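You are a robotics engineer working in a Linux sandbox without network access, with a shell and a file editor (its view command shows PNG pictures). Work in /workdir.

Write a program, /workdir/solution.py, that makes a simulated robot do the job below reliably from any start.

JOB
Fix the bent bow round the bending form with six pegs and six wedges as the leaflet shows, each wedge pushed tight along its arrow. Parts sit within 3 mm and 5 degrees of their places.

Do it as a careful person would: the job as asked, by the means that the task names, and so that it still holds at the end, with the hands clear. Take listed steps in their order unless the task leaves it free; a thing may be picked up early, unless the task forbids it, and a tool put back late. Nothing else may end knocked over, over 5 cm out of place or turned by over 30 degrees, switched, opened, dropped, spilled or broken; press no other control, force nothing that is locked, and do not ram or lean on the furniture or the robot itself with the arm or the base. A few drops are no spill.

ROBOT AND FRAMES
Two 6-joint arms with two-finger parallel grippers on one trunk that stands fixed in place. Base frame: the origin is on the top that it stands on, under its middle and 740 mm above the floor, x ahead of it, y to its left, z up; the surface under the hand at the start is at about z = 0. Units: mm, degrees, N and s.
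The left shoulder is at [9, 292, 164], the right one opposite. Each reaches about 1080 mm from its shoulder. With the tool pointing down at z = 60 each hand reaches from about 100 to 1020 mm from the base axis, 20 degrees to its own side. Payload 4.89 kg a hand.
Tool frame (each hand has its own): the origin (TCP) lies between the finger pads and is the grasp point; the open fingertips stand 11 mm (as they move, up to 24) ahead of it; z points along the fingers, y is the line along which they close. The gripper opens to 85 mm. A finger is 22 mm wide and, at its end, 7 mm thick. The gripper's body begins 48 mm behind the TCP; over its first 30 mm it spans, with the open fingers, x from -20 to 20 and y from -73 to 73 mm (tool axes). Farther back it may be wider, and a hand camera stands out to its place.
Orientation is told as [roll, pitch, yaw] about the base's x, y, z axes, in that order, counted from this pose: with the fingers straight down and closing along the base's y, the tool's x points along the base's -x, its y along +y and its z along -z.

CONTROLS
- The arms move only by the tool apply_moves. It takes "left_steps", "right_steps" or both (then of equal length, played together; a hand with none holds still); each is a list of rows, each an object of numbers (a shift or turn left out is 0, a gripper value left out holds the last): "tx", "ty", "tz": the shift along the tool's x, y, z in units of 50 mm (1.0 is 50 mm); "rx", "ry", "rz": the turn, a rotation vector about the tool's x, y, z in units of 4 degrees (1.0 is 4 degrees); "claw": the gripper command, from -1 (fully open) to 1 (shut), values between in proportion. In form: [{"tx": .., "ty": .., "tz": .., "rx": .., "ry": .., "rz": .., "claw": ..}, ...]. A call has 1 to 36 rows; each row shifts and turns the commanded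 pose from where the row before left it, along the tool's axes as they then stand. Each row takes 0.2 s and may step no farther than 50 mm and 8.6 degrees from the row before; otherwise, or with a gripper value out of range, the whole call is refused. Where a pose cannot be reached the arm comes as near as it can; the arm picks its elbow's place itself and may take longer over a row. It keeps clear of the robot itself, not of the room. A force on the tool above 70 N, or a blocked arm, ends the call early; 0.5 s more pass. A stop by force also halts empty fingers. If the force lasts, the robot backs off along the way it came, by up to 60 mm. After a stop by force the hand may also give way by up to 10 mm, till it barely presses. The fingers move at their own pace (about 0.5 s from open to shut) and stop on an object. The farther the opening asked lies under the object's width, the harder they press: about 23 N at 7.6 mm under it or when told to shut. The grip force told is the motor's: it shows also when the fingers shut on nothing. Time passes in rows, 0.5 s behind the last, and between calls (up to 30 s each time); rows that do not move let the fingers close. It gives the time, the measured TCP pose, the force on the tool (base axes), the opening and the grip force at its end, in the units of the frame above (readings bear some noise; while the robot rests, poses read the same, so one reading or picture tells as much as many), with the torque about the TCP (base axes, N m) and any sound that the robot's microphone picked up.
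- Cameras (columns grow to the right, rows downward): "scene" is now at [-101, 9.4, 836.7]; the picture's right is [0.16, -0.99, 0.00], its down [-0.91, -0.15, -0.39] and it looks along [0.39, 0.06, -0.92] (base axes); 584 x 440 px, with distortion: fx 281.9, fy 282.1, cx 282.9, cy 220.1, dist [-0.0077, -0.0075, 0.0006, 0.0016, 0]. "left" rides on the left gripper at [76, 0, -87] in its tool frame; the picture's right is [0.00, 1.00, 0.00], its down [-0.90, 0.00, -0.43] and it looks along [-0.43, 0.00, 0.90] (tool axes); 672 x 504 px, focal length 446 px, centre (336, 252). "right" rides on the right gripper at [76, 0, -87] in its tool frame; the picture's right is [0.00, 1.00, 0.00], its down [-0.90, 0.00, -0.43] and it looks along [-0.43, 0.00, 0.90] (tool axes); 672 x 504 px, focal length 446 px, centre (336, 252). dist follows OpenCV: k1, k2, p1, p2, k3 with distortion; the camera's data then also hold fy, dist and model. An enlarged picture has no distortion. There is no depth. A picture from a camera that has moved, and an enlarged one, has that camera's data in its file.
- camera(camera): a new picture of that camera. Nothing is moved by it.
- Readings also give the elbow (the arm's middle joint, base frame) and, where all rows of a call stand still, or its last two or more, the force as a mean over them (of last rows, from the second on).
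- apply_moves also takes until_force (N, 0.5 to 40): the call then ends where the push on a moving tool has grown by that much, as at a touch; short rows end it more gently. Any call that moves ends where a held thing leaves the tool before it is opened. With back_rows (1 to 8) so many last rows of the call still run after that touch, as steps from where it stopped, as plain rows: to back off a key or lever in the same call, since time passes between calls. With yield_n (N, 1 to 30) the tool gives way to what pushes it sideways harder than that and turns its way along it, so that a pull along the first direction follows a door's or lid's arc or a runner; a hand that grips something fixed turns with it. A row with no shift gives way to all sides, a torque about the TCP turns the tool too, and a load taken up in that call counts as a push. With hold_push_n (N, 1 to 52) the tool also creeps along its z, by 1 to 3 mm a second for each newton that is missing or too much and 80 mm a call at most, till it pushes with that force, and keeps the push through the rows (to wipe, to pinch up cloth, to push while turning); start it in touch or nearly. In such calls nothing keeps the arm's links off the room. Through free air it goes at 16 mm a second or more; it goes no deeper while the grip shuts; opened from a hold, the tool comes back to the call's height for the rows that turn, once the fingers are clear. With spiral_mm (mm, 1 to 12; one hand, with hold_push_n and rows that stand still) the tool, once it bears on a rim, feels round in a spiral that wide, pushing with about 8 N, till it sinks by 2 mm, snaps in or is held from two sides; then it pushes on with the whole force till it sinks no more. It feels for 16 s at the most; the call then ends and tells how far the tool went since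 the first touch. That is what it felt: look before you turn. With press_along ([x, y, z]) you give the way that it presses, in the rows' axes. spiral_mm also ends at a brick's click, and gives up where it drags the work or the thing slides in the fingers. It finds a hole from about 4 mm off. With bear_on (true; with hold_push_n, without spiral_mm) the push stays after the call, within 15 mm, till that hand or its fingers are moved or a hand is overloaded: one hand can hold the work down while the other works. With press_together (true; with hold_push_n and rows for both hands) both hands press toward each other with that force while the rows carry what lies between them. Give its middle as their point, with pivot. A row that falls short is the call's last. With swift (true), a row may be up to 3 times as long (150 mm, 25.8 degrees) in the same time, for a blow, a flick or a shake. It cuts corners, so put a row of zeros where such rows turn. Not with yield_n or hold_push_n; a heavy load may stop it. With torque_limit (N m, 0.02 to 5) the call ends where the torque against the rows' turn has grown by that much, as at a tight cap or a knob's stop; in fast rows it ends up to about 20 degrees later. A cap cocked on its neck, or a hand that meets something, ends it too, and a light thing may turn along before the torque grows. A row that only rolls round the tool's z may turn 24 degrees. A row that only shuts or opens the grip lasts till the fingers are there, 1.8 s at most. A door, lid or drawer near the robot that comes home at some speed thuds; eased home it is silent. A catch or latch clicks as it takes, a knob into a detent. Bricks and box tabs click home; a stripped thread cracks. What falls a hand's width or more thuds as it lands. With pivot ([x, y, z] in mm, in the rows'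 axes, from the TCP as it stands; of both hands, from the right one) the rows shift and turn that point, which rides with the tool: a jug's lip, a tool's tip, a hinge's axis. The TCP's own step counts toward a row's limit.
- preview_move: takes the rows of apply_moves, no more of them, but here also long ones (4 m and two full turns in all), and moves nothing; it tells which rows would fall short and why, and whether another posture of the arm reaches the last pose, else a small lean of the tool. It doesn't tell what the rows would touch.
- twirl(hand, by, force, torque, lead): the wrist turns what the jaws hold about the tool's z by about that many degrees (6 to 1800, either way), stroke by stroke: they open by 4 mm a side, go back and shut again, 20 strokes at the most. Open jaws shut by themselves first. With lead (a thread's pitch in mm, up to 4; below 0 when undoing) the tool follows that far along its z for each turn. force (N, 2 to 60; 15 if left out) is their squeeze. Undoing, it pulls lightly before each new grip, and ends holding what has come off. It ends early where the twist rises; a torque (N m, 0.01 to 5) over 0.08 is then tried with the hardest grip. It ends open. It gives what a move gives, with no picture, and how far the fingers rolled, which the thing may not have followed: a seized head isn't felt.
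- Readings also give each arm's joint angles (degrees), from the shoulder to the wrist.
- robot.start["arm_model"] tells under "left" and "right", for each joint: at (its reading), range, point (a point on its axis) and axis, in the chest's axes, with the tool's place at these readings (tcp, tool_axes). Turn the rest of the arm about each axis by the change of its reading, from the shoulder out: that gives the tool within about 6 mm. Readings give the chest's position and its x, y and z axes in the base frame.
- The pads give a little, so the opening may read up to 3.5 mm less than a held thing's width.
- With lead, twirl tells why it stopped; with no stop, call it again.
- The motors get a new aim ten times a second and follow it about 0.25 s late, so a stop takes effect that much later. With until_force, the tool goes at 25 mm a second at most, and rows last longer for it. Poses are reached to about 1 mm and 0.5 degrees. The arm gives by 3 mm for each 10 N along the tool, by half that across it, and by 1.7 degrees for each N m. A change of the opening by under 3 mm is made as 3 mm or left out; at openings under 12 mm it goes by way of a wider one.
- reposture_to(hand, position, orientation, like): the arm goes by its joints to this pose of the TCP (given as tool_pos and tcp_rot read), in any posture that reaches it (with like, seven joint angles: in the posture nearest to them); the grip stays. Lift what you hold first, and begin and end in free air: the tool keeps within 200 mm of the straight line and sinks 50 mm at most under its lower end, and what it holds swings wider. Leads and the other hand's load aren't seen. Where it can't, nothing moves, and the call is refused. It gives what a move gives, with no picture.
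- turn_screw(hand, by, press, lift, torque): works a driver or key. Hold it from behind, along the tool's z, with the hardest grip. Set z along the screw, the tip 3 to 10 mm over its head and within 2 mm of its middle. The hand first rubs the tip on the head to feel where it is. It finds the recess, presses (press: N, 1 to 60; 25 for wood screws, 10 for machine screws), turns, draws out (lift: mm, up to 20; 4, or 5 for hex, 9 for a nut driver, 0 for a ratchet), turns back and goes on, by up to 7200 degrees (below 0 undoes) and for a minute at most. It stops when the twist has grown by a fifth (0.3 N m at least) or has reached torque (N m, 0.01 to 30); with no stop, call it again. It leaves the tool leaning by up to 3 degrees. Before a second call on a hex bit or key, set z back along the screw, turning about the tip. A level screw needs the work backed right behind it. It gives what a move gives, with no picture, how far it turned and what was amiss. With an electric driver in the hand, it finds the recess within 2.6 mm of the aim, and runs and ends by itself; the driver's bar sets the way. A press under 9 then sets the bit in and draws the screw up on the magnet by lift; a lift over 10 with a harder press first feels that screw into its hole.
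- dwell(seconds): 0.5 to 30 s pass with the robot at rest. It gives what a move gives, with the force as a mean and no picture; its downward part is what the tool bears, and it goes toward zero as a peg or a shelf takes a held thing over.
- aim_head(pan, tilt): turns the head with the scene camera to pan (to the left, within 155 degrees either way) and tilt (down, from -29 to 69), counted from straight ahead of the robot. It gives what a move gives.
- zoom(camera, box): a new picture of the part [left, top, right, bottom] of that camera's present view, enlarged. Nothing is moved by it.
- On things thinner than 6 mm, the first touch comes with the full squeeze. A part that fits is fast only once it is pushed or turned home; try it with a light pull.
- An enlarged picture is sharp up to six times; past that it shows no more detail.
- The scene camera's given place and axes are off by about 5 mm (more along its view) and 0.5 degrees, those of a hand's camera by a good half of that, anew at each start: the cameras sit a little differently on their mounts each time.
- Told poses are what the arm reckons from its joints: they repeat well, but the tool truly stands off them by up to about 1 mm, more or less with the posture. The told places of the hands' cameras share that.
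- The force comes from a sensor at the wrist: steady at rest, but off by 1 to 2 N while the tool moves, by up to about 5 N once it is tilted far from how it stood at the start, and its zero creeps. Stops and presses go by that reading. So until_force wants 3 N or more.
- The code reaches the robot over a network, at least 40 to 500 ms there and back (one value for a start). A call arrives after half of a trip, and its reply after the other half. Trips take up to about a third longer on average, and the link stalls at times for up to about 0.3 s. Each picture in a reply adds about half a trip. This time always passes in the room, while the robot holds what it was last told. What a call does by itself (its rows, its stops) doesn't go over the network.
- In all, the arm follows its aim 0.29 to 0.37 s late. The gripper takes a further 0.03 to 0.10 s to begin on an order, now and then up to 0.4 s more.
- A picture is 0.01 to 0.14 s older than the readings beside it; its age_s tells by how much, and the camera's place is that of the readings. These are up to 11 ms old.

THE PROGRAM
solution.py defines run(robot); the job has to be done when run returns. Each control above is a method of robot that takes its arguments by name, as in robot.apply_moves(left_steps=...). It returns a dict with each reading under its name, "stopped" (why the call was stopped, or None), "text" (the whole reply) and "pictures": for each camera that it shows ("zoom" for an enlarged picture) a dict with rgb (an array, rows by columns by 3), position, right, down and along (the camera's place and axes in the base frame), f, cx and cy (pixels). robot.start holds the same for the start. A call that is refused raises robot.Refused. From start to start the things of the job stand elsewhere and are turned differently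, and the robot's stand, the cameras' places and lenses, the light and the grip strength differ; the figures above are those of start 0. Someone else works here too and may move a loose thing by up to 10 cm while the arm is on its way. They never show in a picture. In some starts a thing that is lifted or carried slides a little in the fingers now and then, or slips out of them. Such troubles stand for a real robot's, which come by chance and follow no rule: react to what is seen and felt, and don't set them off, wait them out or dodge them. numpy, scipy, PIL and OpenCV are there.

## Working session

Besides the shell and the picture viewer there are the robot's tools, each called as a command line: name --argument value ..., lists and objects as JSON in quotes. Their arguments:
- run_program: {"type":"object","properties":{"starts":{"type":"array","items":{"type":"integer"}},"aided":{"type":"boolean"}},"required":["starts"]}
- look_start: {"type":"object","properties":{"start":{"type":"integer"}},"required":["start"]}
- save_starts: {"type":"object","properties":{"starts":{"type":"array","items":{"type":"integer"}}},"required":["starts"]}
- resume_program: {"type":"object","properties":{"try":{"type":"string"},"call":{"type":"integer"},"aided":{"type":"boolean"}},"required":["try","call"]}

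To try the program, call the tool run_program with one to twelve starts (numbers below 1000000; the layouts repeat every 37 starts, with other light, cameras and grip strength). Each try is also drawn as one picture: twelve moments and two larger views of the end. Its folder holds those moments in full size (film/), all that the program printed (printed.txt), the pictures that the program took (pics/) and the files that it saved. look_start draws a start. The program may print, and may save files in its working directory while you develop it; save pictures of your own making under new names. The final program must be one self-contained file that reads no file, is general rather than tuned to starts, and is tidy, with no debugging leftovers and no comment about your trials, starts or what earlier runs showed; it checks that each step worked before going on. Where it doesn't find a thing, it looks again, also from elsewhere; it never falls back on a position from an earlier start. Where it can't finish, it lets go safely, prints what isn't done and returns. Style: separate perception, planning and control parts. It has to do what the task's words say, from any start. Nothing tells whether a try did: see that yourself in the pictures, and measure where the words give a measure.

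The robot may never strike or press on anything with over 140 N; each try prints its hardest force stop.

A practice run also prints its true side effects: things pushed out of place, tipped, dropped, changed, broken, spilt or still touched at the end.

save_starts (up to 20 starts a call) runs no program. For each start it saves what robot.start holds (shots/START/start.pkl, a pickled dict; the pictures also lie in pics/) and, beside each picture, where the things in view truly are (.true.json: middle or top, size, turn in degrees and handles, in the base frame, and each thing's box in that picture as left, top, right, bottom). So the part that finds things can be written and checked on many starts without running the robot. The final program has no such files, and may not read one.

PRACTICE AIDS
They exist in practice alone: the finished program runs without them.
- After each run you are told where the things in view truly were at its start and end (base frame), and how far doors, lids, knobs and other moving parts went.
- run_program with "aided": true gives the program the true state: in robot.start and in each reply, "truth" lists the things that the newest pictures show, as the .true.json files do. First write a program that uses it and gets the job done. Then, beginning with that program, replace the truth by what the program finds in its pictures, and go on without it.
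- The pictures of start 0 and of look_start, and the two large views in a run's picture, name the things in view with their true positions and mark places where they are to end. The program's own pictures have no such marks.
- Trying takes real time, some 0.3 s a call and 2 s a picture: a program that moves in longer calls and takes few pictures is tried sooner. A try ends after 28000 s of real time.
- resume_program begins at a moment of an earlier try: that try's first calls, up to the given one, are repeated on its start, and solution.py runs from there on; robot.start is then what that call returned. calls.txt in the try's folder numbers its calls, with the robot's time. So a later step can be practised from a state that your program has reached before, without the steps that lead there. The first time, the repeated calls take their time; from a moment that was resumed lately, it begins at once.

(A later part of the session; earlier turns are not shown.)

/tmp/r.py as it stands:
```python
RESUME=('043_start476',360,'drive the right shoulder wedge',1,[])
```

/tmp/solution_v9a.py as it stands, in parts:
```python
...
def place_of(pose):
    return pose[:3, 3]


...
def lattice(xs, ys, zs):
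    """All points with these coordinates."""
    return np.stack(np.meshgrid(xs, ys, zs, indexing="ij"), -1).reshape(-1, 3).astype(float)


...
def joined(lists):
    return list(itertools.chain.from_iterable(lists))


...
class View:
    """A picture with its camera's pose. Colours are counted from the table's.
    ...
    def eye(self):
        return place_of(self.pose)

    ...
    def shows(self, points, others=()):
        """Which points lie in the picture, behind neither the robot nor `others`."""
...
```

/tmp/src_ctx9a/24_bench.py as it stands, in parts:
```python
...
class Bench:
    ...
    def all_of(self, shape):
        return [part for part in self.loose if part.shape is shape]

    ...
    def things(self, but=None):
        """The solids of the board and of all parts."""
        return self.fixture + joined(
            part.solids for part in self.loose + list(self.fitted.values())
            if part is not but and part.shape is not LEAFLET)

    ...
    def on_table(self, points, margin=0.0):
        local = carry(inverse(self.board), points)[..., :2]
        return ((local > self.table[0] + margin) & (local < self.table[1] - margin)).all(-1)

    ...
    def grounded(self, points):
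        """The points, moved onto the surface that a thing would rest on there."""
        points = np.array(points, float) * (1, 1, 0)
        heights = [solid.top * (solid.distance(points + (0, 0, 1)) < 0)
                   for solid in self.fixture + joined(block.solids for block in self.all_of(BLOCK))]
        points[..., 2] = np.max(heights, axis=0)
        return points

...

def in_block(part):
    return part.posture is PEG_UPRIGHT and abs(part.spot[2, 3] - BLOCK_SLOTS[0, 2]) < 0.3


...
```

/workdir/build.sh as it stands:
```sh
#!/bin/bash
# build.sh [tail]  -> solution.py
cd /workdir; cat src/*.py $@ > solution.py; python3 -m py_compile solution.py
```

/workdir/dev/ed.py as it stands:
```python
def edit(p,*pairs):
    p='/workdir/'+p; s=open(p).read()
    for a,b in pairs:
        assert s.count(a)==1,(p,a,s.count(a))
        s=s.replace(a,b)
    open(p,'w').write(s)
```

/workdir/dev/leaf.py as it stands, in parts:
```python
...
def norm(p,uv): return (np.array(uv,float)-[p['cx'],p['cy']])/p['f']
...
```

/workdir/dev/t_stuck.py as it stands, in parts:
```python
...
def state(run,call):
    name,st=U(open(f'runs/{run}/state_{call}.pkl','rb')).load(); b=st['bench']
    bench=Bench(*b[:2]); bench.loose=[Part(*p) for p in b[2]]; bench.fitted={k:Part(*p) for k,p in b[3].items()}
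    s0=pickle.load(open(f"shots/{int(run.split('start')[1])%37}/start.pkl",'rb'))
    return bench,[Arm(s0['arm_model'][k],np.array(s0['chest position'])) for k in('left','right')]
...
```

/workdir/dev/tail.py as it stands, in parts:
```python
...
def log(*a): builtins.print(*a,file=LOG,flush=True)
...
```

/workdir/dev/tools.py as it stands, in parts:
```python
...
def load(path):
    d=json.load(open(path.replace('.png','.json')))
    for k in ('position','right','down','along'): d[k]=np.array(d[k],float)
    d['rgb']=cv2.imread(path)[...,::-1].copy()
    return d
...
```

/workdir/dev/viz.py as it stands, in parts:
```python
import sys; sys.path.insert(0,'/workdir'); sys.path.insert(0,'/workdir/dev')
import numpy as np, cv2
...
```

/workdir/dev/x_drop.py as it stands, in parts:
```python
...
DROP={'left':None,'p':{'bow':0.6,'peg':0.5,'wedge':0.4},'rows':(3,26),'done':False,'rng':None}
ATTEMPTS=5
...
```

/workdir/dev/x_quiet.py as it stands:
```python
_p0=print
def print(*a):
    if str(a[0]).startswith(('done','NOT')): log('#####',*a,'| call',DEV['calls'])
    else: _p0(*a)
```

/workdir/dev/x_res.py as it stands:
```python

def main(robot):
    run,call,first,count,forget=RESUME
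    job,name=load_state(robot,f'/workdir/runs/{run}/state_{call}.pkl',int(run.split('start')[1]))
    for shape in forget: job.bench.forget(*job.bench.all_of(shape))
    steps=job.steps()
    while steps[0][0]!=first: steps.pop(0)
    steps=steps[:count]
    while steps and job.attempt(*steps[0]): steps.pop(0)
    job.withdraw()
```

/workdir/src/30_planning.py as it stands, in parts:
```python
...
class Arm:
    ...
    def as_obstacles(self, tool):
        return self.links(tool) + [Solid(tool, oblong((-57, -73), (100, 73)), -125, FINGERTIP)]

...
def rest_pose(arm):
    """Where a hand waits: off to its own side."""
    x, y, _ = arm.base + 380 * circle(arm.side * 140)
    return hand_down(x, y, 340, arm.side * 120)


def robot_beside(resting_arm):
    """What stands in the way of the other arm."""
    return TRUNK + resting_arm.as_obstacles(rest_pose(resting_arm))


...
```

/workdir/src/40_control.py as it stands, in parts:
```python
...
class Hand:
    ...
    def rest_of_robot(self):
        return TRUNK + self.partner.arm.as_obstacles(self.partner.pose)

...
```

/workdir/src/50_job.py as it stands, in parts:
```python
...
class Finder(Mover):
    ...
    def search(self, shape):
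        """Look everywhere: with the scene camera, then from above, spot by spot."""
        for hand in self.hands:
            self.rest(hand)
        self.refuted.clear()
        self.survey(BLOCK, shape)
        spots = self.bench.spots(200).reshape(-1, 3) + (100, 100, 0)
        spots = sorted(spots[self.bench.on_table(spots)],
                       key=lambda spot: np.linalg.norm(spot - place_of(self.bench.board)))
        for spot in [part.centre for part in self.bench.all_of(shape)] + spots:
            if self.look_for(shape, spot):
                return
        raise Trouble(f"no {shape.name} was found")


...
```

run_program --starts '[513,482,484,486,489,491,493,494,496,499,501,502]'

```text
start 513: the program ran to its end; ended at 696 s after 414 calls; force stops 0; side effects: none; picture: runs/045_start513/film.png
truly, at the start (base frame, mm): bent oak bow middle [345.0, 408.0, 10.0], turned -149.0 degrees; walnut peg middle [444.0, -239.0, 40.0], turned -67.0 degrees; cherry wedge middle [283.0, -304.0, 11.0], turned -35.0 degrees; walnut peg middle [464.0, -285.0, 40.0], turned -67.0 degrees; cherry wedge middle [306.0, -211.0, 11.0], turned 80.0 degrees; walnut peg middle [484.0, -331.0, 40.0], turned -67.0 degrees; cherry wedge middle [368.0, -335.0, 11.0], turned 29.0 degrees; walnut peg middle [490.0, -220.0, 40.0], turned -67.0 degrees; cherry wedge middle [336.0, -406.0, 11.0], turned 158.0 degrees; walnut peg middle [510.0, -266.0, 40.0], turned -67.0 degrees; cherry wedge middle [71.0, -251.0, 11.0], turned -4.0 degrees; walnut peg middle [530.0, -311.0, 40.0], turned -67.0 degrees; cherry wedge middle [128.0, -137.0, 11.0], turned -23.0 degrees; leaflet middle [639.0, 103.0, 133.0], turned -90.0 degrees; peg block middle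 [487.0, -275.0, 13.0], turned -67.0 degrees
truly, at the end (base frame, mm): bent oak bow middle [361.0, 45.0, 40.0], turned -90.0 degrees; walnut peg middle [476.0, 94.0, 39.0], turned -63.0 degrees; cherry wedge middle [464.0, 2.0, 41.0], turned -118.0 degrees; walnut peg middle [394.0, 171.0, 39.0], turned -64.0 degrees; cherry wedge middle [464.0, 88.0, 41.0], turned 117.0 degrees; walnut peg middle [476.0, -4.0, 39.0], turned -57.0 degrees; cherry wedge middle [295.0, -75.0, 41.0], turned 173.0 degrees; walnut peg middle [294.0, 178.0, 39.0], turned -66.0 degrees; cherry wedge middle [391.0, 158.0, 41.0], turned 168.0 degrees; walnut peg middle [294.0, -88.0, 39.0], turned -44.0 degrees; cherry wedge middle [391.0, -68.0, 41.0], turned -169.0 degrees; walnut peg middle [394.0, -81.0, 39.0], turned -59.0 degrees; cherry wedge middle [296.0, 165.0, 41.0], turned -173.0 degrees

start 482: the program ran to its end; ended at 883 s after 410 calls; force stops 0; side effects: none; picture: runs/045_start482/film.png
truly, at the start (base frame, mm): bent oak bow middle [340.0, 397.0, 10.0], turned 170.0 degrees; walnut peg middle [416.0, -170.0, 40.0], turned -91.0 degrees; cherry wedge middle [400.0, -449.0, 11.0], turned -17.0 degrees; walnut peg middle [415.0, -220.0, 40.0], turned -91.0 degrees; cherry wedge middle [524.0, -440.0, 11.0], turned 159.0 degrees; walnut peg middle [414.0, -270.0, 40.0], turned -91.0 degrees; cherry wedge middle [282.0, -297.0, 11.0], turned 27.0 degrees; walnut peg middle [466.0, -171.0, 40.0], turned -91.0 degrees; cherry wedge middle [327.0, -211.0, 11.0], turned -129.0 degrees; walnut peg middle [465.0, -221.0, 40.0], turned -91.0 degrees; cherry wedge middle [181.0, -231.0, 11.0], turned 83.0 degrees; walnut peg middle [464.0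, -271.0, 40.0], turned -91.0 degrees; cherry wedge middle [257.0, -201.0, 11.0], turned -90.0 degrees; leaflet middle [642.0, 62.0, 133.0], turned -90.0 degrees; peg block middle [440.0, -221.0, 13.0], turned -91.0 degrees
truly, at the end (base frame, mm): bent oak bow middle [361.0, 45.0, 40.0], turned -90.0 degrees; walnut peg middle [476.0, -3.0, 39.0], turned -87.0 degrees; cherry wedge middle [295.0, -74.0, 41.0], turned 173.0 degrees; walnut peg middle [394.0, 171.0, 39.0], turned -91.0 degrees; cherry wedge middle [391.0, -68.0, 41.0], turned -167.0 degrees; walnut peg middle [476.0, 94.0, 39.0], turned -91.0 degrees; cherry wedge middle [464.0, 3.0, 41.0], turned -118.0 degrees; walnut peg middle [394.0, -81.0, 39.0], turned -86.0 degrees; cherry wedge middle [391.0, 158.0, 41.0], turned 169.0 degrees; walnut peg middle [294.0, -88.0, 39.0], turned -74.0 degrees; cherry wedge middle [464.0, 88.0, 41.0], turned 119.0 degrees; walnut peg middle [294.0, 178.0, 39.0], turned -94.0 degrees; cherry wedge middle [296.0, 165.0, 41.0], turned -173.0 degrees

start 484: the program ran to its end; ended at 818 s after 437 calls; force stops 0; side effects: none; picture: runs/045_start484/film.png
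truly, at the start (base frame, mm): bent oak bow middle [318.0, 449.0, 10.0], turned 100.0 degrees; walnut peg middle [495.0, -205.0, 40.0], turned -91.0 degrees; cherry wedge middle [373.0, -195.0, 11.0], turned -158.0 degrees; walnut peg middle [495.0, -255.0, 40.0], turned -91.0 degrees; cherry wedge middle [168.0, -22.0, 11.0], turned 58.0 degrees; walnut peg middle [494.0, -305.0, 40.0], turned -91.0 degrees; cherry wedge middle [277.0, -228.0, 11.0], turned -28.0 degrees; walnut peg middle [545.0, -206.0, 40.0], turned -91.0 degrees; cherry wedge middle [328.0, -301.0, 11.0], turned 75.0 degrees; walnut peg middle [545.0, -256.0, 40.0], turned -91.0 degrees; cherry wedge middle [246.0, -390.0, 11.0], turned -33.0 degrees; walnut peg middle [544.0, -306.0, 40.0], turned -91.0 degrees; cherry wedge middle [660.0, -295.0, 11.0], turned -8.0 degrees; leaflet middle [640.0, 54.0, 133.0], turned -88.0 degrees; peg block middle [520.0, -256.0, 13.0], turned -91.0 degrees
truly, at the end (base frame, mm): bent oak bow middle [361.0, 45.0, 40.0], turned -90.0 degrees; walnut peg middle [394.0, 171.0, 39.0], turned -92.0 degrees; cherry wedge middle [391.0, 158.0, 41.0], turned 169.0 degrees; walnut peg middle [476.0, 94.0, 39.0], turned -93.0 degrees; cherry wedge middle [464.0, 2.0, 41.0], turned -118.0 degrees; walnut peg middle [294.0, 178.0, 39.0], turned -96.0 degrees; cherry wedge middle [296.0, 165.0, 41.0], turned -173.0 degrees; walnut peg middle [394.0, -81.0, 39.0], turned -89.0 degrees; cherry wedge middle [464.0, 88.0, 41.0], turned 118.0 degrees; walnut peg middle [476.0, -4.0, 39.0], turned -87.0 degrees; cherry wedge middle [295.0, -75.0, 41.0], turned 173.0 degrees; walnut peg middle [294.0, -88.0, 39.0], turned -73.0 degrees; cherry wedge middle [391.0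, -68.0, 41.0], turned -168.0 degrees

start 486: the program ran to its end; ended at 1074 s after 631 calls; force stops 0; side effects: none; picture: runs/045_start486/film.png
truly, at the start (base frame, mm): bent oak bow middle [367.0, 299.0, 10.0], turned -79.0 degrees; walnut peg middle [421.0, -323.0, 40.0], turned -77.0 degrees; walnut peg middle [432.0, -372.0, 40.0], turned -77.0 degrees; cherry wedge middle [578.0, -318.0, 11.0], turned 131.0 degrees; walnut peg middle [442.0, -421.0, 40.0], turned -77.0 degrees; cherry wedge middle [149.0, -242.0, 11.0], turned 65.0 degrees; walnut peg middle [469.0, -312.0, 40.0], turned -77.0 degrees; walnut peg middle [480.0, -361.0, 40.0], turned -77.0 degrees; cherry wedge middle [565.0, -508.0, 11.0], turned -162.0 degrees; walnut peg middle [491.0, -410.0, 40.0], turned -77.0 degrees; cherry wedge middle [251.0, -259.0, 11.0], turned 155.0 degrees; leaflet middle [639.0, -52.0, 133.0], turned -89.0 degrees; peg block middle [456.0, -366.0, 13.0], turned -77.0 degrees
truly, at the end (base frame, mm): bent oak bow middle [361.0, -55.0, 40.0], turned -90.0 degrees; walnut peg middle [476.0, -6.0, 39.0], turned -92.0 degrees; cherry wedge middle [295.0, -174.0, 41.0], turned 173.0 degrees; walnut peg middle [394.0, 71.0, 39.0], turned -93.0 degrees; cherry wedge middle [296.0, 65.0, 41.0], turned -173.0 degrees; walnut peg middle [476.0, -103.0, 39.0], turned -87.0 degrees; cherry wedge middle [464.0, -12.0, 41.0], turned 117.0 degrees; walnut peg middle [294.0, 78.0, 39.0], turned -100.0 degrees; cherry wedge middle [391.0, -168.0, 41.0], turned -167.0 degrees; walnut peg middle [294.0, -188.0, 39.0], turned -74.0 degrees; cherry wedge middle [391.0, 58.0, 41.0], turned 169.0 degrees; walnut peg middle [394.0,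 -181.0, 39.0], turned -86.0 degrees; cherry wedge middle [464.0, -97.0, 41.0], turned -116.0 degrees

start 489: the program ran to its end; ended at 823 s after 447 calls; force stops 0; side effects: none; picture: runs/045_start489/film.png
truly, at the start (base frame, mm): bent oak bow middle [249.0, 259.0, 10.0], turned 85.0 degrees; walnut peg middle [375.0, -290.0, 40.0], turned -80.0 degrees; cherry wedge middle [286.0, -330.0, 11.0], turned -34.0 degrees; walnut peg middle [383.0, -339.0, 40.0], turned -80.0 degrees; cherry wedge middle [463.0, -490.0, 11.0], turned 145.0 degrees; walnut peg middle [391.0, -389.0, 40.0], turned -80.0 degrees; cherry wedge middle [674.0, -349.0, 11.0], turned -90.0 degrees; walnut peg middle [424.0, -282.0, 40.0], turned -80.0 degrees; cherry wedge middle [157.0, -240.0, 11.0], turned -134.0 degrees; walnut peg middle [432.0, -331.0, 40.0], turned -80.0 degrees; cherry wedge middle [232.0, -526.0, 11.0], turned -81.0 degrees; walnut peg middle [441.0, -380.0, 40.0], turned -80.0 degrees; cherry wedge middle [299.0, -466.0, 11.0], turned 52.0 degrees; leaflet middle [644.0, -52.0, 133.0], turned -91.0 degrees; peg block middle [408.0, -335.0, 13.0], turned -80.0 degrees
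truly, at the end (base frame, mm): bent oak bow middle [361.0, -55.0, 40.0], turned -90.0 degrees; walnut peg middle [476.0, -6.0, 39.0], turned -92.0 degrees; cherry wedge middle [464.0, -13.0, 41.0], turned 119.0 degrees; walnut peg middle [394.0, 71.0, 39.0], turned -91.0 degrees; cherry wedge middle [296.0, 65.0, 41.0], turned -173.0 degrees; walnut peg middle [476.0, -104.0, 39.0], turned -89.0 degrees; cherry wedge middle [391.0, -168.0, 41.0], turned -168.0 degrees; walnut peg middle [294.0, 78.0, 39.0], turned -104.0 degrees; cherry wedge middle [391.0, 58.0, 41.0], turned 169.0 degrees; walnut peg middle [294.0, -188.0, 39.0], turned -81.0 degrees; cherry wedge middle [295.0, -175.0, 41.0], turned 173.0 degrees; walnut peg middle [394.0, -181.0, 39.0], turned -87.0 degrees; cherry wedge middle [464.0, -97.0, 41.0], turned -118.0 degrees

start 491: the program ran to its end; ended at 686 s after 417 calls; force stops 0; side effects: none; picture: runs/045_start491/film.png
truly, at the start (base frame, mm): bent oak bow middle [321.0, 478.0, 10.0], turned -139.0 degrees; walnut peg middle [389.0, -143.0, 40.0], turned -111.0 degrees; cherry wedge middle [251.0, -160.0, 11.0], turned 62.0 degrees; walnut peg middle [371.0, -190.0, 40.0], turned -111.0 degrees; cherry wedge middle [527.0, -226.0, 11.0], turned 16.0 degrees; walnut peg middle [352.0, -236.0, 40.0], turned -111.0 degrees; cherry wedge middle [255.0, -361.0, 11.0], turned 73.0 degrees; walnut peg middle [435.0, -161.0, 40.0], turned -111.0 degrees; cherry wedge middle [128.0, -132.0, 11.0], turned 118.0 degrees; walnut peg middle [417.0, -208.0, 40.0], turned -111.0 degrees; cherry wedge middle [262.0, -246.0, 11.0], turned 44.0 degrees; walnut peg middle [399.0, -254.0, 40.0], turned -111.0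 degrees; cherry wedge middle [366.0, -388.0, 11.0], turned 2.0 degrees; leaflet middle [597.0, 102.0, 133.0], turned -89.0 degrees; peg block middle [394.0, -199.0, 13.0], turned -111.0 degrees
truly, at the end (base frame, mm): bent oak bow middle [311.0, 95.0, 40.0], turned -90.0 degrees; walnut peg middle [426.0, 46.0, 39.0], turned -117.0 degrees; cherry wedge middle [246.0, 215.0, 41.0], turned -173.0 degrees; walnut peg middle [344.0, 221.0, 39.0], turned -121.0 degrees; cherry wedge middle [245.0, -25.0, 41.0], turned 173.0 degrees; walnut peg middle [426.0, 144.0, 39.0], turned -120.0 degrees; cherry wedge middle [341.0, -18.0, 41.0], turned -167.0 degrees; walnut peg middle [344.0, -31.0, 39.0], turned -116.0 degrees; cherry wedge middle [414.0, 137.0, 41.0], turned 119.0 degrees; walnut peg middle [244.0, -38.0, 39.0], turned -103.0 degrees; cherry wedge middle [414.0, 53.0, 41.0], turned -119.0 degrees; walnut peg middle [244.0, 228.0, 39.0], turned -129.0 degrees; cherry wedge middle [341.0, 208.0, 41.0], turned 169.0 degrees

start 493: the program ran to its end; ended at 957 s after 445 calls; force stops 0; side effects: none; picture: runs/045_start493/film.png
truly, at the start (base frame, mm): bent oak bow middle [335.0, 451.0, 10.0], turned 155.0 degrees; walnut peg middle [426.0, -202.0, 40.0], turned -111.0 degrees; walnut peg middle [408.0, -248.0, 40.0], turned -111.0 degrees; cherry wedge middle [255.0, -300.0, 11.0], turned -9.0 degrees; walnut peg middle [390.0, -295.0, 40.0], turned -111.0 degrees; cherry wedge middle [260.0, -419.0, 11.0], turned 2.0 degrees; walnut peg middle [472.0, -220.0, 40.0], turned -111.0 degrees; cherry wedge middle [400.0, -388.0, 11.0], turned 137.0 degrees; walnut peg middle [455.0, -266.0, 40.0], turned -111.0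 degrees; walnut peg middle [437.0, -313.0, 40.0], turned -111.0 degrees; cherry wedge middle [594.0, -271.0, 11.0], turned 24.0 degrees; leaflet middle [622.0, 16.0, 133.0], turned -89.0 degrees; peg block middle [431.0, -257.0, 13.0], turned -111.0 degrees
truly, at the end (base frame, mm): bent oak bow middle [361.0, 45.0, 40.0], turned -90.0 degrees; walnut peg middle [476.0, -3.0, 39.0], turned -116.0 degrees; cherry wedge middle [391.0, -68.0, 41.0], turned -169.0 degrees; walnut peg middle [394.0, 171.0, 39.0], turned -121.0 degrees; cherry wedge middle [464.0, 3.0, 41.0], turned -118.0 degrees; walnut peg middle [476.0, 94.0, 39.0], turned -122.0 degrees; cherry wedge middle [464.0, 88.0, 41.0], turned 117.0 degrees; walnut peg middle [394.0, -81.0, 39.0], turned -118.0 degrees; cherry wedge middle [296.0, 165.0, 41.0], turned -173.0 degrees; walnut peg middle [294.0, -88.0, 39.0], turned -110.0 degrees; cherry wedge middle [295.0, -74.0, 41.0], turned 173.0 degrees; walnut peg middle [294.0, 178.0, 39.0], turned -136.0 degrees; cherry wedge middle [391.0, 158.0, 41.0], turned 170.0 degrees

start 494: the program ran to its end; ended at 771 s after 441 calls; force stops 0; side effects: none; picture: runs/045_start494/film.png
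truly, at the start (base frame, mm): bent oak bow middle [288.0, 401.0, 10.0], turned 123.0 degrees; walnut peg middle [489.0, -212.0, 40.0], turned -88.0 degrees; cherry wedge middle [286.0, -208.0, 11.0], turned 54.0 degrees; walnut peg middle [491.0, -262.0, 40.0], turned -88.0 degrees; walnut peg middle [493.0, -312.0, 40.0], turned -88.0 degrees; cherry wedge middle [363.0, -350.0, 11.0], turned 155.0 degrees; walnut peg middle [539.0, -210.0, 40.0], turned -88.0 degrees; cherry wedge middle [188.0, -182.0, 11.0], turned -88.0 degrees; walnut peg middle [541.0, -260.0, 40.0], turned -88.0 degrees; cherry wedge middle [197.0, -271.0, 11.0], turned -44.0 degrees; walnut peg middle [543.0, -310.0, 40.0], turned -88.0 degrees; cherry wedge middle [376.0, -223.0, 11.0], turned -159.0 degrees; leaflet middle [620.0, 56.0, 133.0], turned -89.0 degrees
truly, at the end (base frame, mm): bent oak bow middle [361.0, 45.0, 40.0], turned -90.0 degrees; walnut peg middle [294.0, 178.0, 39.0], turned -96.0 degrees; cherry wedge middle [464.0, 88.0, 41.0], turned 118.0 degrees; walnut peg middle [476.0, 94.0, 39.0], turned -91.0 degrees; cherry wedge middle [464.0, 3.0, 41.0], turned -119.0 degrees; walnut peg middle [394.0, 171.0, 39.0], turned -93.0 degrees; cherry wedge middle [295.0, -74.0, 41.0], turned 173.0 degrees; walnut peg middle [476.0, -3.0, 39.0], turned -89.0 degrees; cherry wedge middle [296.0, 165.0, 41.0], turned -173.0 degrees; walnut peg middle [394.0, -81.0, 39.0], turned -88.0 degrees; cherry wedge middle [391.0, -68.0, 41.0], turned -168.0 degrees; walnut peg middle [294.0, -88.0, 39.0], turned -74.0 degrees; cherry wedge middle [391.0, 158.0, 41.0], turned 169.0 degrees
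drive the right leg wedge: the wedge slipped from the hand

start 496: the program ran to its end; ended at 734 s after 431 calls; force stops 0; side effects: none; picture: runs/045_start496/film.png
truly, at the start (base frame, mm): bent oak bow middle [326.0, 449.0, 10.0], turned 46.0 degrees; walnut peg middle [530.0, -222.0, 40.0], turned -99.0 degrees; cherry wedge middle [176.0, -117.0, 11.0], turned -79.0 degrees; walnut peg middle [523.0, -271.0, 40.0], turned -99.0 degrees; cherry wedge middle [272.0, -219.0, 11.0], turned -120.0 degrees; walnut peg middle [515.0, -321.0, 40.0], turned -99.0 degrees; cherry wedge middle [285.0, -320.0, 11.0], turned 139.0 degrees; walnut peg middle [580.0, -230.0, 40.0], turned -99.0 degrees; cherry wedge middle [143.0, -204.0, 11.0], turned 88.0 degrees; walnut peg middle [572.0, -279.0, 40.0], turned -99.0 degrees; cherry wedge middle [365.0, -382.0, 11.0], turned -58.0 degrees; walnut peg middle [564.0, -328.0, 40.0], turned -99.0 degrees; cherry wedge middle [438.0, -205.0, 11.0], turned 146.0 degrees; leaflet middle [643.0, 51.0, 133.0], turned -89.0 degrees; peg block middle [547.0, -275.0, 13.0], turned -99.0 degrees
truly, at the end (base frame, mm): bent oak bow middle [361.0, 45.0, 40.0], turned -90.0 degrees; walnut peg middle [476.0, -4.0, 39.0], turned -89.0 degrees; cherry wedge middle [464.0, 2.0, 41.0], turned -117.0 degrees; walnut peg middle [394.0, 171.0, 39.0], turned -94.0 degrees; cherry wedge middle [296.0, 165.0, 41.0], turned -173.0 degrees; walnut peg middle [476.0, 94.0, 39.0], turned -93.0 degrees; cherry wedge middle [392.0, 158.0, 41.0], turned 168.0 degrees; walnut peg middle [394.0, -81.0, 39.0], turned -86.0 degrees; cherry wedge middle [464.0, 87.0, 41.0], turned 117.0 degrees; walnut peg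 middle [294.0, -88.0, 39.0], turned -78.0 degrees; cherry wedge middle [295.0, -75.0, 41.0], turned 173.0 degrees; walnut peg middle [294.0, 178.0, 39.0], turned -105.0 degrees; cherry wedge middle [391.0, -68.0, 41.0], turned -168.0 degrees

start 499: the program ran to its end; ended at 1030 s after 464 calls; force stops 0; side effects: none; picture: runs/045_start499/film.png
truly, at the start (base frame, mm): bent oak bow middle [312.0, 332.0, 10.0], turned 77.0 degrees; walnut peg middle [474.0, -264.0, 40.0], turned -112.0 degrees; walnut peg middle [455.0, -310.0, 40.0], turned -112.0 degrees; cherry wedge middle [273.0, -343.0, 11.0], turned 22.0 degrees; walnut peg middle [436.0, -357.0, 40.0], turned -112.0 degrees; cherry wedge middle [114.0, -181.0, 11.0], turned 58.0 degrees; walnut peg middle [520.0, -283.0, 40.0], turned -112.0 degrees; cherry wedge middle [336.0, -249.0, 11.0], turned 103.0 degrees; walnut peg middle [501.0, -329.0, 40.0], turned -112.0 degrees; cherry wedge middle [229.0, -291.0, 11.0], turned -14.0 degrees; walnut peg middle [483.0, -375.0, 40.0], turned -112.0 degrees; cherry wedge middle [195.0, -219.0, 11.0], turned -149.0 degrees; leaflet middle [590.0, -2.0, 133.0], turned -90.0 degrees; peg block middle [478.0, -320.0, 13.0], turned -112.0 degrees
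truly, at the end (base frame, mm): bent oak bow middle [311.0, -5.0, 40.0], turned -90.0 degrees; walnut peg middle [426.0, -54.0, 39.0], turned -114.0 degrees; cherry wedge middle [341.0, -118.0, 41.0], turned -168.0 degrees; walnut peg middle [344.0, 121.0, 39.0], turned -121.0 degrees; cherry wedge middle [414.0, 38.0, 41.0], turned 118.0 degrees; walnut peg middle [426.0, 44.0, 39.0], turned -122.0 degrees; cherry wedge middle [341.0, 108.0, 41.0], turned 168.0 degrees; walnut peg middle [344.0, -131.0, 39.0], turned -116.0 degrees; cherry wedge middle [246.0, 115.0, 41.0], turned -173.0 degrees; walnut peg middle [244.0, -138.0, 39.0], turned -108.0 degrees; cherry wedge middle [414.0, -48.0, 41.0], turned -118.0 degrees; walnut peg middle [244.0, 128.0, 39.0], turned -126.0 degrees; cherry wedge middle [245.0, -124.0, 41.0], turned 173.0 degrees

start 501: the program ran to its end; ended at 981 s after 483 calls; force stops 0; side effects: none; picture: runs/045_start501/film.png
truly, at the start (base frame, mm): bent oak bow middle [408.0, 396.0, 10.0], turned -162.0 degrees; walnut peg middle [404.0, -245.0, 40.0], turned -99.0 degrees; cherry wedge middle [309.0, -195.0, 11.0], turned 177.0 degrees; walnut peg middle [396.0, -294.0, 40.0], turned -99.0 degrees; cherry wedge middle [222.0, -254.0, 11.0], turned -179.0 degrees; walnut peg middle [389.0, -344.0, 40.0], turned -99.0 degrees; cherry wedge middle [123.0, -35.0, 11.0], turned 14.0 degrees; walnut peg middle [453.0, -252.0, 40.0], turned -99.0 degrees; cherry wedge middle [503.0, -435.0, 11.0], turned -12.0 degrees; walnut peg middle [446.0, -302.0, 40.0], turned -99.0 degrees; walnut peg middle [438.0, -351.0, 40.0], turned -99.0 degrees; cherry wedge middle [520.0, -350.0, 11.0], turned -57.0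 degrees; leaflet middle [633.0, 21.0, 133.0], turned -92.0 degrees; peg block middle [421.0, -298.0, 13.0], turned -99.0 degrees
truly, at the end (base frame, mm): bent oak bow middle [361.0, 45.0, 40.0], turned -90.0 degrees; walnut peg middle [476.0, -4.0, 39.0], turned -87.0 degrees; cherry wedge middle [464.0, 88.0, 41.0], turned 118.0 degrees; walnut peg middle [394.0, 171.0, 39.0], turned -90.0 degrees; cherry wedge middle [296.0, 165.0, 41.0], turned -173.0 degrees; walnut peg middle [476.0, 94.0, 39.0], turned -93.0 degrees; cherry wedge middle [295.0, -75.0, 41.0], turned 173.0 degrees; walnut peg middle [394.0, -81.0, 39.0], turned -87.0 degrees; cherry wedge middle [464.0, 2.0, 41.0], turned -118.0 degrees; walnut peg middle [294.0, -88.0, 39.0], turned -75.0 degrees; cherry wedge middle [391.0, 158.0, 41.0], turned 170.0 degrees; walnut peg middle [294.0, 178.0, 39.0], turned -98.0 degrees; cherry wedge middle [391.0, -68.0, 41.0], turned -167.0 degrees
drive the left shoulder wedge: the wedge slipped from the hand

start 502: the program ran to its end; ended at 760 s after 422 calls; force stops 0; side effects: none; picture: runs/045_start502/film.png
truly, at the start (base frame, mm): bent oak bow middle [359.0, 375.0, 10.0], turned 11.0 degrees; walnut peg middle [438.0, -182.0, 40.0], turned -88.0 degrees; cherry wedge middle [90.0, -91.0, 11.0], turned 63.0 degrees; walnut peg middle [440.0, -232.0, 40.0], turned -88.0 degrees; cherry wedge middle [313.0, -384.0, 11.0], turned 57.0 degrees; walnut peg middle [441.0, -282.0, 40.0], turned -88.0 degrees; walnut peg middle [488.0, -180.0, 40.0], turned -88.0 degrees; cherry wedge middle [448.0, -455.0, 11.0], turned -63.0 degrees; walnut peg middle [490.0, -230.0, 40.0], turned -88.0 degrees; cherry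 wedge middle [581.0, -335.0, 11.0], turned -80.0 degrees; walnut peg middle [491.0, -280.0, 40.0], turned -88.0 degrees; cherry wedge middle [298.0, -240.0, 11.0], turned -77.0 degrees; leaflet middle [647.0, 17.0, 133.0], turned -91.0 degrees; peg block middle [465.0, -231.0, 13.0], turned -88.0 degrees
truly, at the end (base frame, mm): bent oak bow middle [361.0, 45.0, 40.0], turned -90.0 degrees; walnut peg middle [476.0, -3.0, 39.0], turned -82.0 degrees; cherry wedge middle [295.0, -74.0, 41.0], turned 173.0 degrees; walnut peg middle [394.0, 171.0, 39.0], turned -92.0 degrees; cherry wedge middle [464.0, 88.0, 41.0], turned 117.0 degrees; walnut peg middle [476.0, 94.0, 39.0], turned -97.0 degrees; cherry wedge middle [391.0, -68.0, 41.0], turned -168.0 degrees; walnut peg middle [394.0, -81.0, 39.0], turned -86.0 degrees; cherry wedge middle [391.0, 158.0, 41.0], turned 169.0 degrees; walnut peg middle [294.0, -88.0, 39.0], turned -73.0 degrees; cherry wedge middle [464.0, 2.0, 41.0], turned -117.0 degrees; walnut peg middle [294.0, 178.0, 39.0], turned -96.0 degrees; cherry wedge middle [296.0, 165.0, 41.0], turned -173.0 degrees
```

```bash
cd /workdir; cp -r src /tmp/src_ctx9b; grep '#####' runs/045_start486/log.txt | sed 's/##### done: //' | tr '\n' ';' | cut -c1-900; echo; grep -E 'MOVE|#####' runs/045_start486/log.txt | sed -n '/peg/,$p' | grep -c MOVE; n=$(grep -n 'done: drive the right leg' runs/045_start486/log.txt | cut -d: -f1); tail -n +$n runs/045_start486/log.txt | grep -E 'MOVE|find wedge|preview' | cut -c1-170 | uniq -c | head -20
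```

```text
find the parts | call 66;lay the bow | call 98;set the left crown peg | call 117;set the left leg peg | call 134;set the left shoulder peg | call 150;set the right crown peg | call 167;set the right leg peg | call 183;set the right shoulder peg | call 199;drive the left crown wedge | call 229;drive the left leg wedge | call 279;drive the left shoulder wedge | call 309;check the left wedges | call 318;drive the right crown wedge | call 352;drive the right leg wedge | call 382;drive the right shoulder wedge | call 609;check all wedges | call 627;

14
     10   find wedge []
      1   find wedge [('WEDGE_ON_TIP', '(475.7,-74.1,30.0) yaw 149.2 tilt 0.0', [])]
      1   MOVE WEDGE_ON_TIP (475.7,-74.1,30.0) yaw 149.2 tilt 0.0 take (463.1,-66.6,89.0) yaw -30.8 tilt 35.0 target (352.0,-55.3,65.0) yaw 150.6 tilt 0.0 parked True w 17
     16   find wedge []
      1  545 preview left hand would fall short: row 22, 23 ( (row 22: the arm would meet the other arm; short by 10.0 mm and 2.0 degrees; no clear post
      1  546 preview left hand would fall short: row 23, 24 ( (row 23: the arm would meet the other arm; short by 10.0 mm and 2.0 degrees; no clear post
      1  547 preview left hand would fall short: row 34, 35,  (row 34: the arm would meet the other arm; short by 22.0 mm and 0.0 degrees; no clear post
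      1  548 preview left hand would fall short: row 34, 35,  (row 34: the arm would meet the other arm; short by 19.0 mm and 0.0 degrees; no clear post
      1  549 preview left hand would fall short: row 34, 35,  (row 34: the arm would meet the other arm; short by 23.0 mm and 0.0 degrees; no clear post
      1  550 preview left hand would fall short: row 34, 35,  (row 34: the arm would meet the other arm; short by 22.0 mm and 0.0 degrees; no clear post
      1  551 preview left hand would fall short: row 33 (row  (row 33: the arm would meet the other arm; short by 32.0 mm and 2.0 degrees; no clear post
      1  552 preview left hand would fall short: row 25, 26 ( (row 25: the arm would meet the other arm; short by 7.0 mm and 2.0 degrees; no clear postu
      1  553 preview left hand would fall short: row 36 (row  (row 36: the arm would meet the other arm; short by 34.0 mm and 8.0 degrees; no clear post
      1   find wedge [('WEDGE_UPRIGHT', '(184.0,-513.2,0.0) yaw -40.4 tilt 0.0', [])]
      1   MOVE WEDGE_UPRIGHT (184.0,-513.2,0.0) yaw -40.4 tilt 0.0 take (192.4,-517.9,36.3) yaw 146.3 tilt 20.0 target (352.0,-55.3,65.0) yaw 60.6 tilt 0.0 parked True w 13
      1   MOVE WEDGE_UPRIGHT (352.0,-55.3,54.0) yaw 60.6 tilt 0.0 take (337.7,-80.5,85.0) yaw -112.8 tilt 0.0 target (418.9,-170.0,41.0) yaw 174.5 tilt 0.0 parked False w 18
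```

```bash
cd /workdir && grep -n -B7 -A8 'MOVE WEDGE_ON_TIP' runs/045_start486/log.txt | grep -v 'camera ' | cut -c1-200 | head -30; ls runs/045_start486/v4[0-3]*.jpg
```

```text
623-   identify wedge [482. -90.  30.] ('WEDGE_ON_TIP', '(475.7,-74.1,30.0) yaw 149.2 tilt 0.0') 0.61
624-   identify wedge [ 296. -208.   30.] None 0.0
625-   identify wedge [474. -46.  30.] ('WEDGE_ON_TIP', '(478.7,-68.6,30.0) yaw 116.8 tilt 0.0') 0.54
626-   identify wedge [421.  49.  30.] ('WEDGE_UPRIGHT', '(408.9,46.7,30.0) yaw -31.4 tilt 0.0') 0.33
627-   identify wedge [401.  69.  30.] None 0.0
628-  find wedge [('WEDGE_ON_TIP', '(475.7,-74.1,30.0) yaw 149.2 tilt 0.0', [])]
629- 441 t746.0 l _trace<follow<travel rows 14 [435.6, -50.1, 164.1] [0.2, -34.7, -30.9] F [1.1, 1.7, -0.3] T [-0.19, 0.1, -0.12] w 30.7 
630:  MOVE WEDGE_ON_TIP (475.7,-74.1,30.0) yaw 149.2 tilt 0.0 take (463.1,-66.6,89.0) yaw -30.8 tilt 35.0 target (352.0,-55.3,65.0) yaw 150.6 tilt 0.0 parked True w 17
632-   refit wedge (476.3,-74.7,30.0) yaw 159.6 tilt 0.0 0.12 []
633-   identify wedge [476. -74.  30.] ('WEDGE_ON_END', '(489.3,-92.2,30.0) yaw 155.6 tilt 0.0') 0.1
634- 444 t749.2 l _trace<follow<travel rows 8 [444.7, -38.2, 235.2] [0.1, -0.2, -50.1] F [0.1, -0.7, -0.7] T [0.1, 0.02, 0.01] w 0.0 
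636- 447 t751.9 l _trace<follow<travel rows 9 [429.7, -82.6, 234.8] [0.2, 0.1, 10.0] F [0.9, 0.0, -0.7] T [0.01, 0.16, 0.02] w 0.0 
638- 450 t756.2 l _trace<follow<travel rows 17 [491.7, -30.1, 234.7] [0.0, -0.2, -109.8] F [0.2, -1.3, -0.1] T [0.2, 0.03, 0.02] w 0.0 
runs/045_start486/v439_wedge0.jpg
runs/045_start486/v439_wedge1.jpg
runs/045_start486/v439_wedge2.jpg
```

```bash
cd /workdir && python3 - <<'E'
import sys; sys.path.insert(0,'/workdir/dev')
from ed import edit
edit('src/50_job.py',
('''        spots = self.bench.spots(200).reshape(-1, 3) + (100, 100, 0)
        spots = sorted(spots[self.bench.on_table(spots)],
                       key=lambda spot: np.linalg.norm(spot - place_of(self.bench.board)))
        for spot in [part.centre for part in self.bench.all_of(shape)] + spots:
''','''        robot = joined(hand.rest_of_robot() for hand in self.hands)
        spots = search_spots(self.head.whole, self.bench, robot)
        for spot in [part.centre for part in self.bench.all_of(shape)] + spots:
'''))
edit('src/24_bench.py',
('''def in_block(part):''','''def search_spots(view, bench, robot):
    """Spots all over the table, first those where the most is hidden from a view."""
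    spots = bench.spots(200).reshape(-1, 3) + (100, 100, 0)
    spots = spots[bench.on_table(spots)]
    patch = lattice(np.arange(-90, 91, 20), np.arange(-90, 91, 20), [5])
    points = bench.grounded(spots[:, None] + patch) + (0, 0, 5)
    hidden = ~view.shows(points, robot + bench.things()) & bench.on_table(points)
    return list(spots[np.argsort(-hidden.mean(1), kind="stable")])


def in_block(part):'''))
edit('src/24_bench.py',
('''    patch = lattice(np.arange(-90, 91, 20), np.arange(-90, 91, 20), [5])
''','''    patch = lattice(np.arange(-90, 91, 20), np.arange(-90, 91, 20), [0])
'''))
E
export OMP_NUM_THREADS=1 OPENBLAS_NUM_THREADS=1; ./build.sh; python3 - <<'E'
import sys; sys.path.insert(0,'/workdir/dev')
from t_stuck import *
bench,A=state('045_start486',382); v=View(load('runs/045_start486/pics/000_scene.png'),np.eye(4))
robot=robot_beside(A[0])+robot_beside(A[1])
S=search_spots(v,bench,robot); patch=lattice(np.arange(-90, 91, 20), np.arange(-90, 91, 20), [0])
print([(tuple(s[:2].round().astype(int).tolist()),round(1-v.shows(bench.grounded(s+patch)+(0,0,5),robot+bench.things()).mean(),2)) for s in S])
print(v.shows(np.array([[184,-513,11.]]),robot))
E
```

```text
[((48, -559), np.float64(1.0)), ((46, -359), np.float64(1.0)), ((44, -159), np.float64(1.0)), ((42, 41), np.float64(1.0)), ((40, 241), np.float64(1.0)), ((38, 441), np.float64(1.0)), ((248, -557), np.float64(1.0)), ((246, -357), np.float64(1.0)), ((244, -157), np.float64(1.0)), ((242, 43), np.float64(1.0)), ((240, 243), np.float64(1.0)), ((238, 443), np.float64(1.0)), ((448, -555), np.float64(1.0)), ((446, -355), np.float64(1.0)), ((444, -155), np.float64(1.0)), ((442, 45), np.float64(1.0)), ((440, 245), np.float64(1.0)), ((438, 445), np.float64(1.0)), ((648, -553), np.float64(1.0)), ((646, -353),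 np.float64(1.0)), ((644, -153), np.float64(1.0)), ((642, 47), np.float64(1.0)), ((640, 247), np.float64(1.0)), ((638, 447), np.float64(1.0))]
[False]
```

```bash
cd /workdir && python3 - <<'E'
import sys; sys.path.insert(0,'/workdir/dev')
from ed import edit
edit('src/50_job.py',
('''        robot = joined(hand.rest_of_robot() for hand in self.hands)
        spots = search_spots(self.head.whole, self.bench, robot)
''','''        arms = joined(hand.arm.as_obstacles(hand.pose) for hand in self.hands)
        spots = search_spots(self.head.whole, self.bench, arms)
'''))
edit('src/24_bench.py',
('def search_spots(view, bench, robot):','def search_spots(view, bench, arms):'),
('robot + bench.things())','arms + bench.things())'))
E
export OMP_NUM_THREADS=1 OPENBLAS_NUM_THREADS=1; ./build.sh; python3 - <<'E'
import sys; sys.path.insert(0,'/workdir/dev')
from t_stuck import *
bench,A=state('045_start486',382); v=View(load('runs/045_start486/pics/000_scene.png'),np.eye(4))
robot=joined(a.as_obstacles(rest_pose(a)) for a in A)
S=search_spots(v,bench,robot); patch=lattice(np.arange(-90, 91, 20), np.arange(-90, 91, 20), [0])
print([(*s[:2].round().astype(int).tolist(),round(float(1-v.shows(bench.grounded(s+patch)+(0,0,5),robot+bench.things()).mean()),2)) for s in S])
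print(v.shows(np.array([[184,-513,11.]]),robot))
E
```

```text
[(38, 441, 0.67), (48, -559, 0.66), (46, -359, 0.39), (444, -155, 0.29), (248, -557, 0.28), (442, 45, 0.21), (238, 443, 0.12), (244, -157, 0.11), (242, 43, 0.06), (446, -355, 0.06), (246, -357, 0.01), (44, -159, 0.0), (42, 41, 0.0), (40, 241, 0.0), (240, 243, 0.0), (448, -555, 0.0), (440, 245, 0.0), (438, 445, 0.0), (648, -553, 0.0), (646, -353, 0.0), (644, -153, 0.0), (642, 47, 0.0), (640, 247, 0.0), (638, 447, 0.0)]
[False]
```

```bash
cd /workdir && echo "RESUME=('045_start486',382,'drive the right shoulder wedge',2,[])" > /tmp/r.py; ./build.sh dev/tail.py dev/x_res.py /tmp/r.py
```

```text
(no output)
```

resume_program --try "045_start486" --call 382

```text
start 486: the program ran to its end; ended at 808 s after 107 calls; force stops 0; side effects: none; picture: runs/046_start486/film.png
truly, at the start (base frame, mm): bent oak bow middle [367.0, 299.0, 10.0], turned -79.0 degrees; walnut peg middle [421.0, -323.0, 40.0], turned -77.0 degrees; walnut peg middle [432.0, -372.0, 40.0], turned -77.0 degrees; cherry wedge middle [578.0, -318.0, 11.0], turned 131.0 degrees; walnut peg middle [442.0, -421.0, 40.0], turned -77.0 degrees; cherry wedge middle [149.0, -242.0, 11.0], turned 65.0 degrees; walnut peg middle [469.0, -312.0, 40.0], turned -77.0 degrees; walnut peg middle [480.0, -361.0, 40.0], turned -77.0 degrees; cherry wedge middle [565.0, -508.0, 11.0], turned -162.0 degrees; walnut peg middle [491.0, -410.0, 40.0], turned -77.0 degrees; cherry wedge middle [251.0, -259.0, 11.0], turned 155.0 degrees; leaflet middle [639.0, -52.0, 133.0], turned -89.0 degrees; peg block middle [456.0, -366.0, 13.0], turned -77.0 degrees
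truly, at the end (base frame, mm): bent oak bow middle [361.0, -55.0, 40.0], turned -90.0 degrees; walnut peg middle [476.0, -6.0, 39.0], turned -92.0 degrees; cherry wedge middle [295.0, -174.0, 41.0], turned 173.0 degrees; walnut peg middle [394.0, 71.0, 39.0], turned -93.0 degrees; cherry wedge middle [296.0, 65.0, 41.0], turned -173.0 degrees; walnut peg middle [476.0, -103.0, 39.0], turned -87.0 degrees; cherry wedge middle [464.0, -12.0, 41.0], turned 117.0 degrees; walnut peg middle [294.0, 78.0, 39.0], turned -100.0 degrees; cherry wedge middle [391.0, -168.0, 41.0], turned -166.0 degrees; walnut peg middle [294.0, -188.0, 39.0], turned -74.0 degrees; cherry wedge middle [391.0, 58.0, 41.0], turned 169.0 degrees; walnut peg middle [394.0, -181.0, 39.0], turned -86.0 degrees; cherry wedge middle [464.0, -97.0, 41.0], turned -116.0 degrees
done: drive the right shoulder wedge
done: check all wedges
```

```bash
cd /workdir && cat dev/x_drop.py; ./build.sh dev/tail.py dev/x_quiet.py dev/x_drop.py
```

```text
# ---------------- practice only: open the fingers in mid-carry
import random
DROP={'left':None,'p':{'bow':0.6,'peg':0.5,'wedge':0.4},'rows':(3,26),'done':False,'rng':None}
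ATTEMPTS=5
_play0=Hand._play
def _play1(self,rows,**o):
    if DROP['rng'] is None: DROP['rng']=random.Random(int(sum(self.link.robot.start['left_tool_pos'])*10)+DROP.get('seed',0))
    if not self.load or o: 
        if not self.load: DROP['left']=None; DROP['armed']=False
        return _play0(self,rows,**o)
    if not DROP.get('armed'):
        DROP['armed']=True; rng=DROP['rng']
        if not DROP['done'] and rng.random()<DROP['p'][self.load.shape.name]: DROP['left']=rng.randint(*DROP['rows'])
    k=DROP['left']
    if k is None: return _play0(self,rows,**o)
    if k>=len(rows):
        DROP['left']-=len(rows); return _play0(self,rows,**o)
    rows=[dict(r) for r in rows[:k+4]][:36]; rows[min(k,len(rows)-1)]['claw']=claw_for(self.opening+9)
    R=self.link.robot; key=f'{self.name}_steps'
    R.apply_moves(**{key:rows}); R.apply_moves(**{key:[STILL]*3}); self.link.reading=R.apply_moves(**{key:[{'claw':1.0},STILL]})
    DROP['left']=None; DROP['done']=True; DROP['armed']=False
    if self.opening>3: log('DROP failed'); return None
    (shape,held),self.load=self.load,None
    log('DROP',shape.name,say(self.pose@held))
    raise Lost(shape,carry(self.pose@held,shape.centre),'was let fall')
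Hand._play=_play1
def _lf(r,job,shape,point):
    log('  TRUTH',[(t['centre'],t['yaw'],t['tilt']) for t in DEV['truth'] if shape.name in t['name'] and 'block' not in t['name'] and not (t['tilt']<2 and t['centre'][2] in (39,40,41) and shape is not BOW)])
hook('look_for',_lf,Finder)
def main(robot):
    job=Job(robot); bad=0
    for step in job.steps():
        DROP['done']=False
        if not job.attempt(*step):
            print('FAILED',step[0]); bad+=1
            if bad>1 or 'bow' in step[0] or 'find' in step[0] or 'peg' in step[0]: break
    job.withdraw()
_p0=print
def print(*a):
    if str(a[0]).startswith('done'): log('#####',*a,'| call',DEV['calls'])
    else: _p0(*a)
```

```bash
cd /workdir && cat > /tmp/r.py <<'E'
DROP['p']={'bow':0.8,'peg':0.12,'wedge':0.7}; DROP['rows']=(2,34); ATTEMPTS=8
_p1=print
def print(*a):
    if 'let fall' in str(a[0]): log('#####',*a,'| call',DEV['calls'])
    else: _p1(*a)
E
cp /tmp/r.py dev/x_drop_cfg.py; ./build.sh dev/tail.py dev/x_drop.py dev/x_drop_cfg.py
```

```text
(no output)
```

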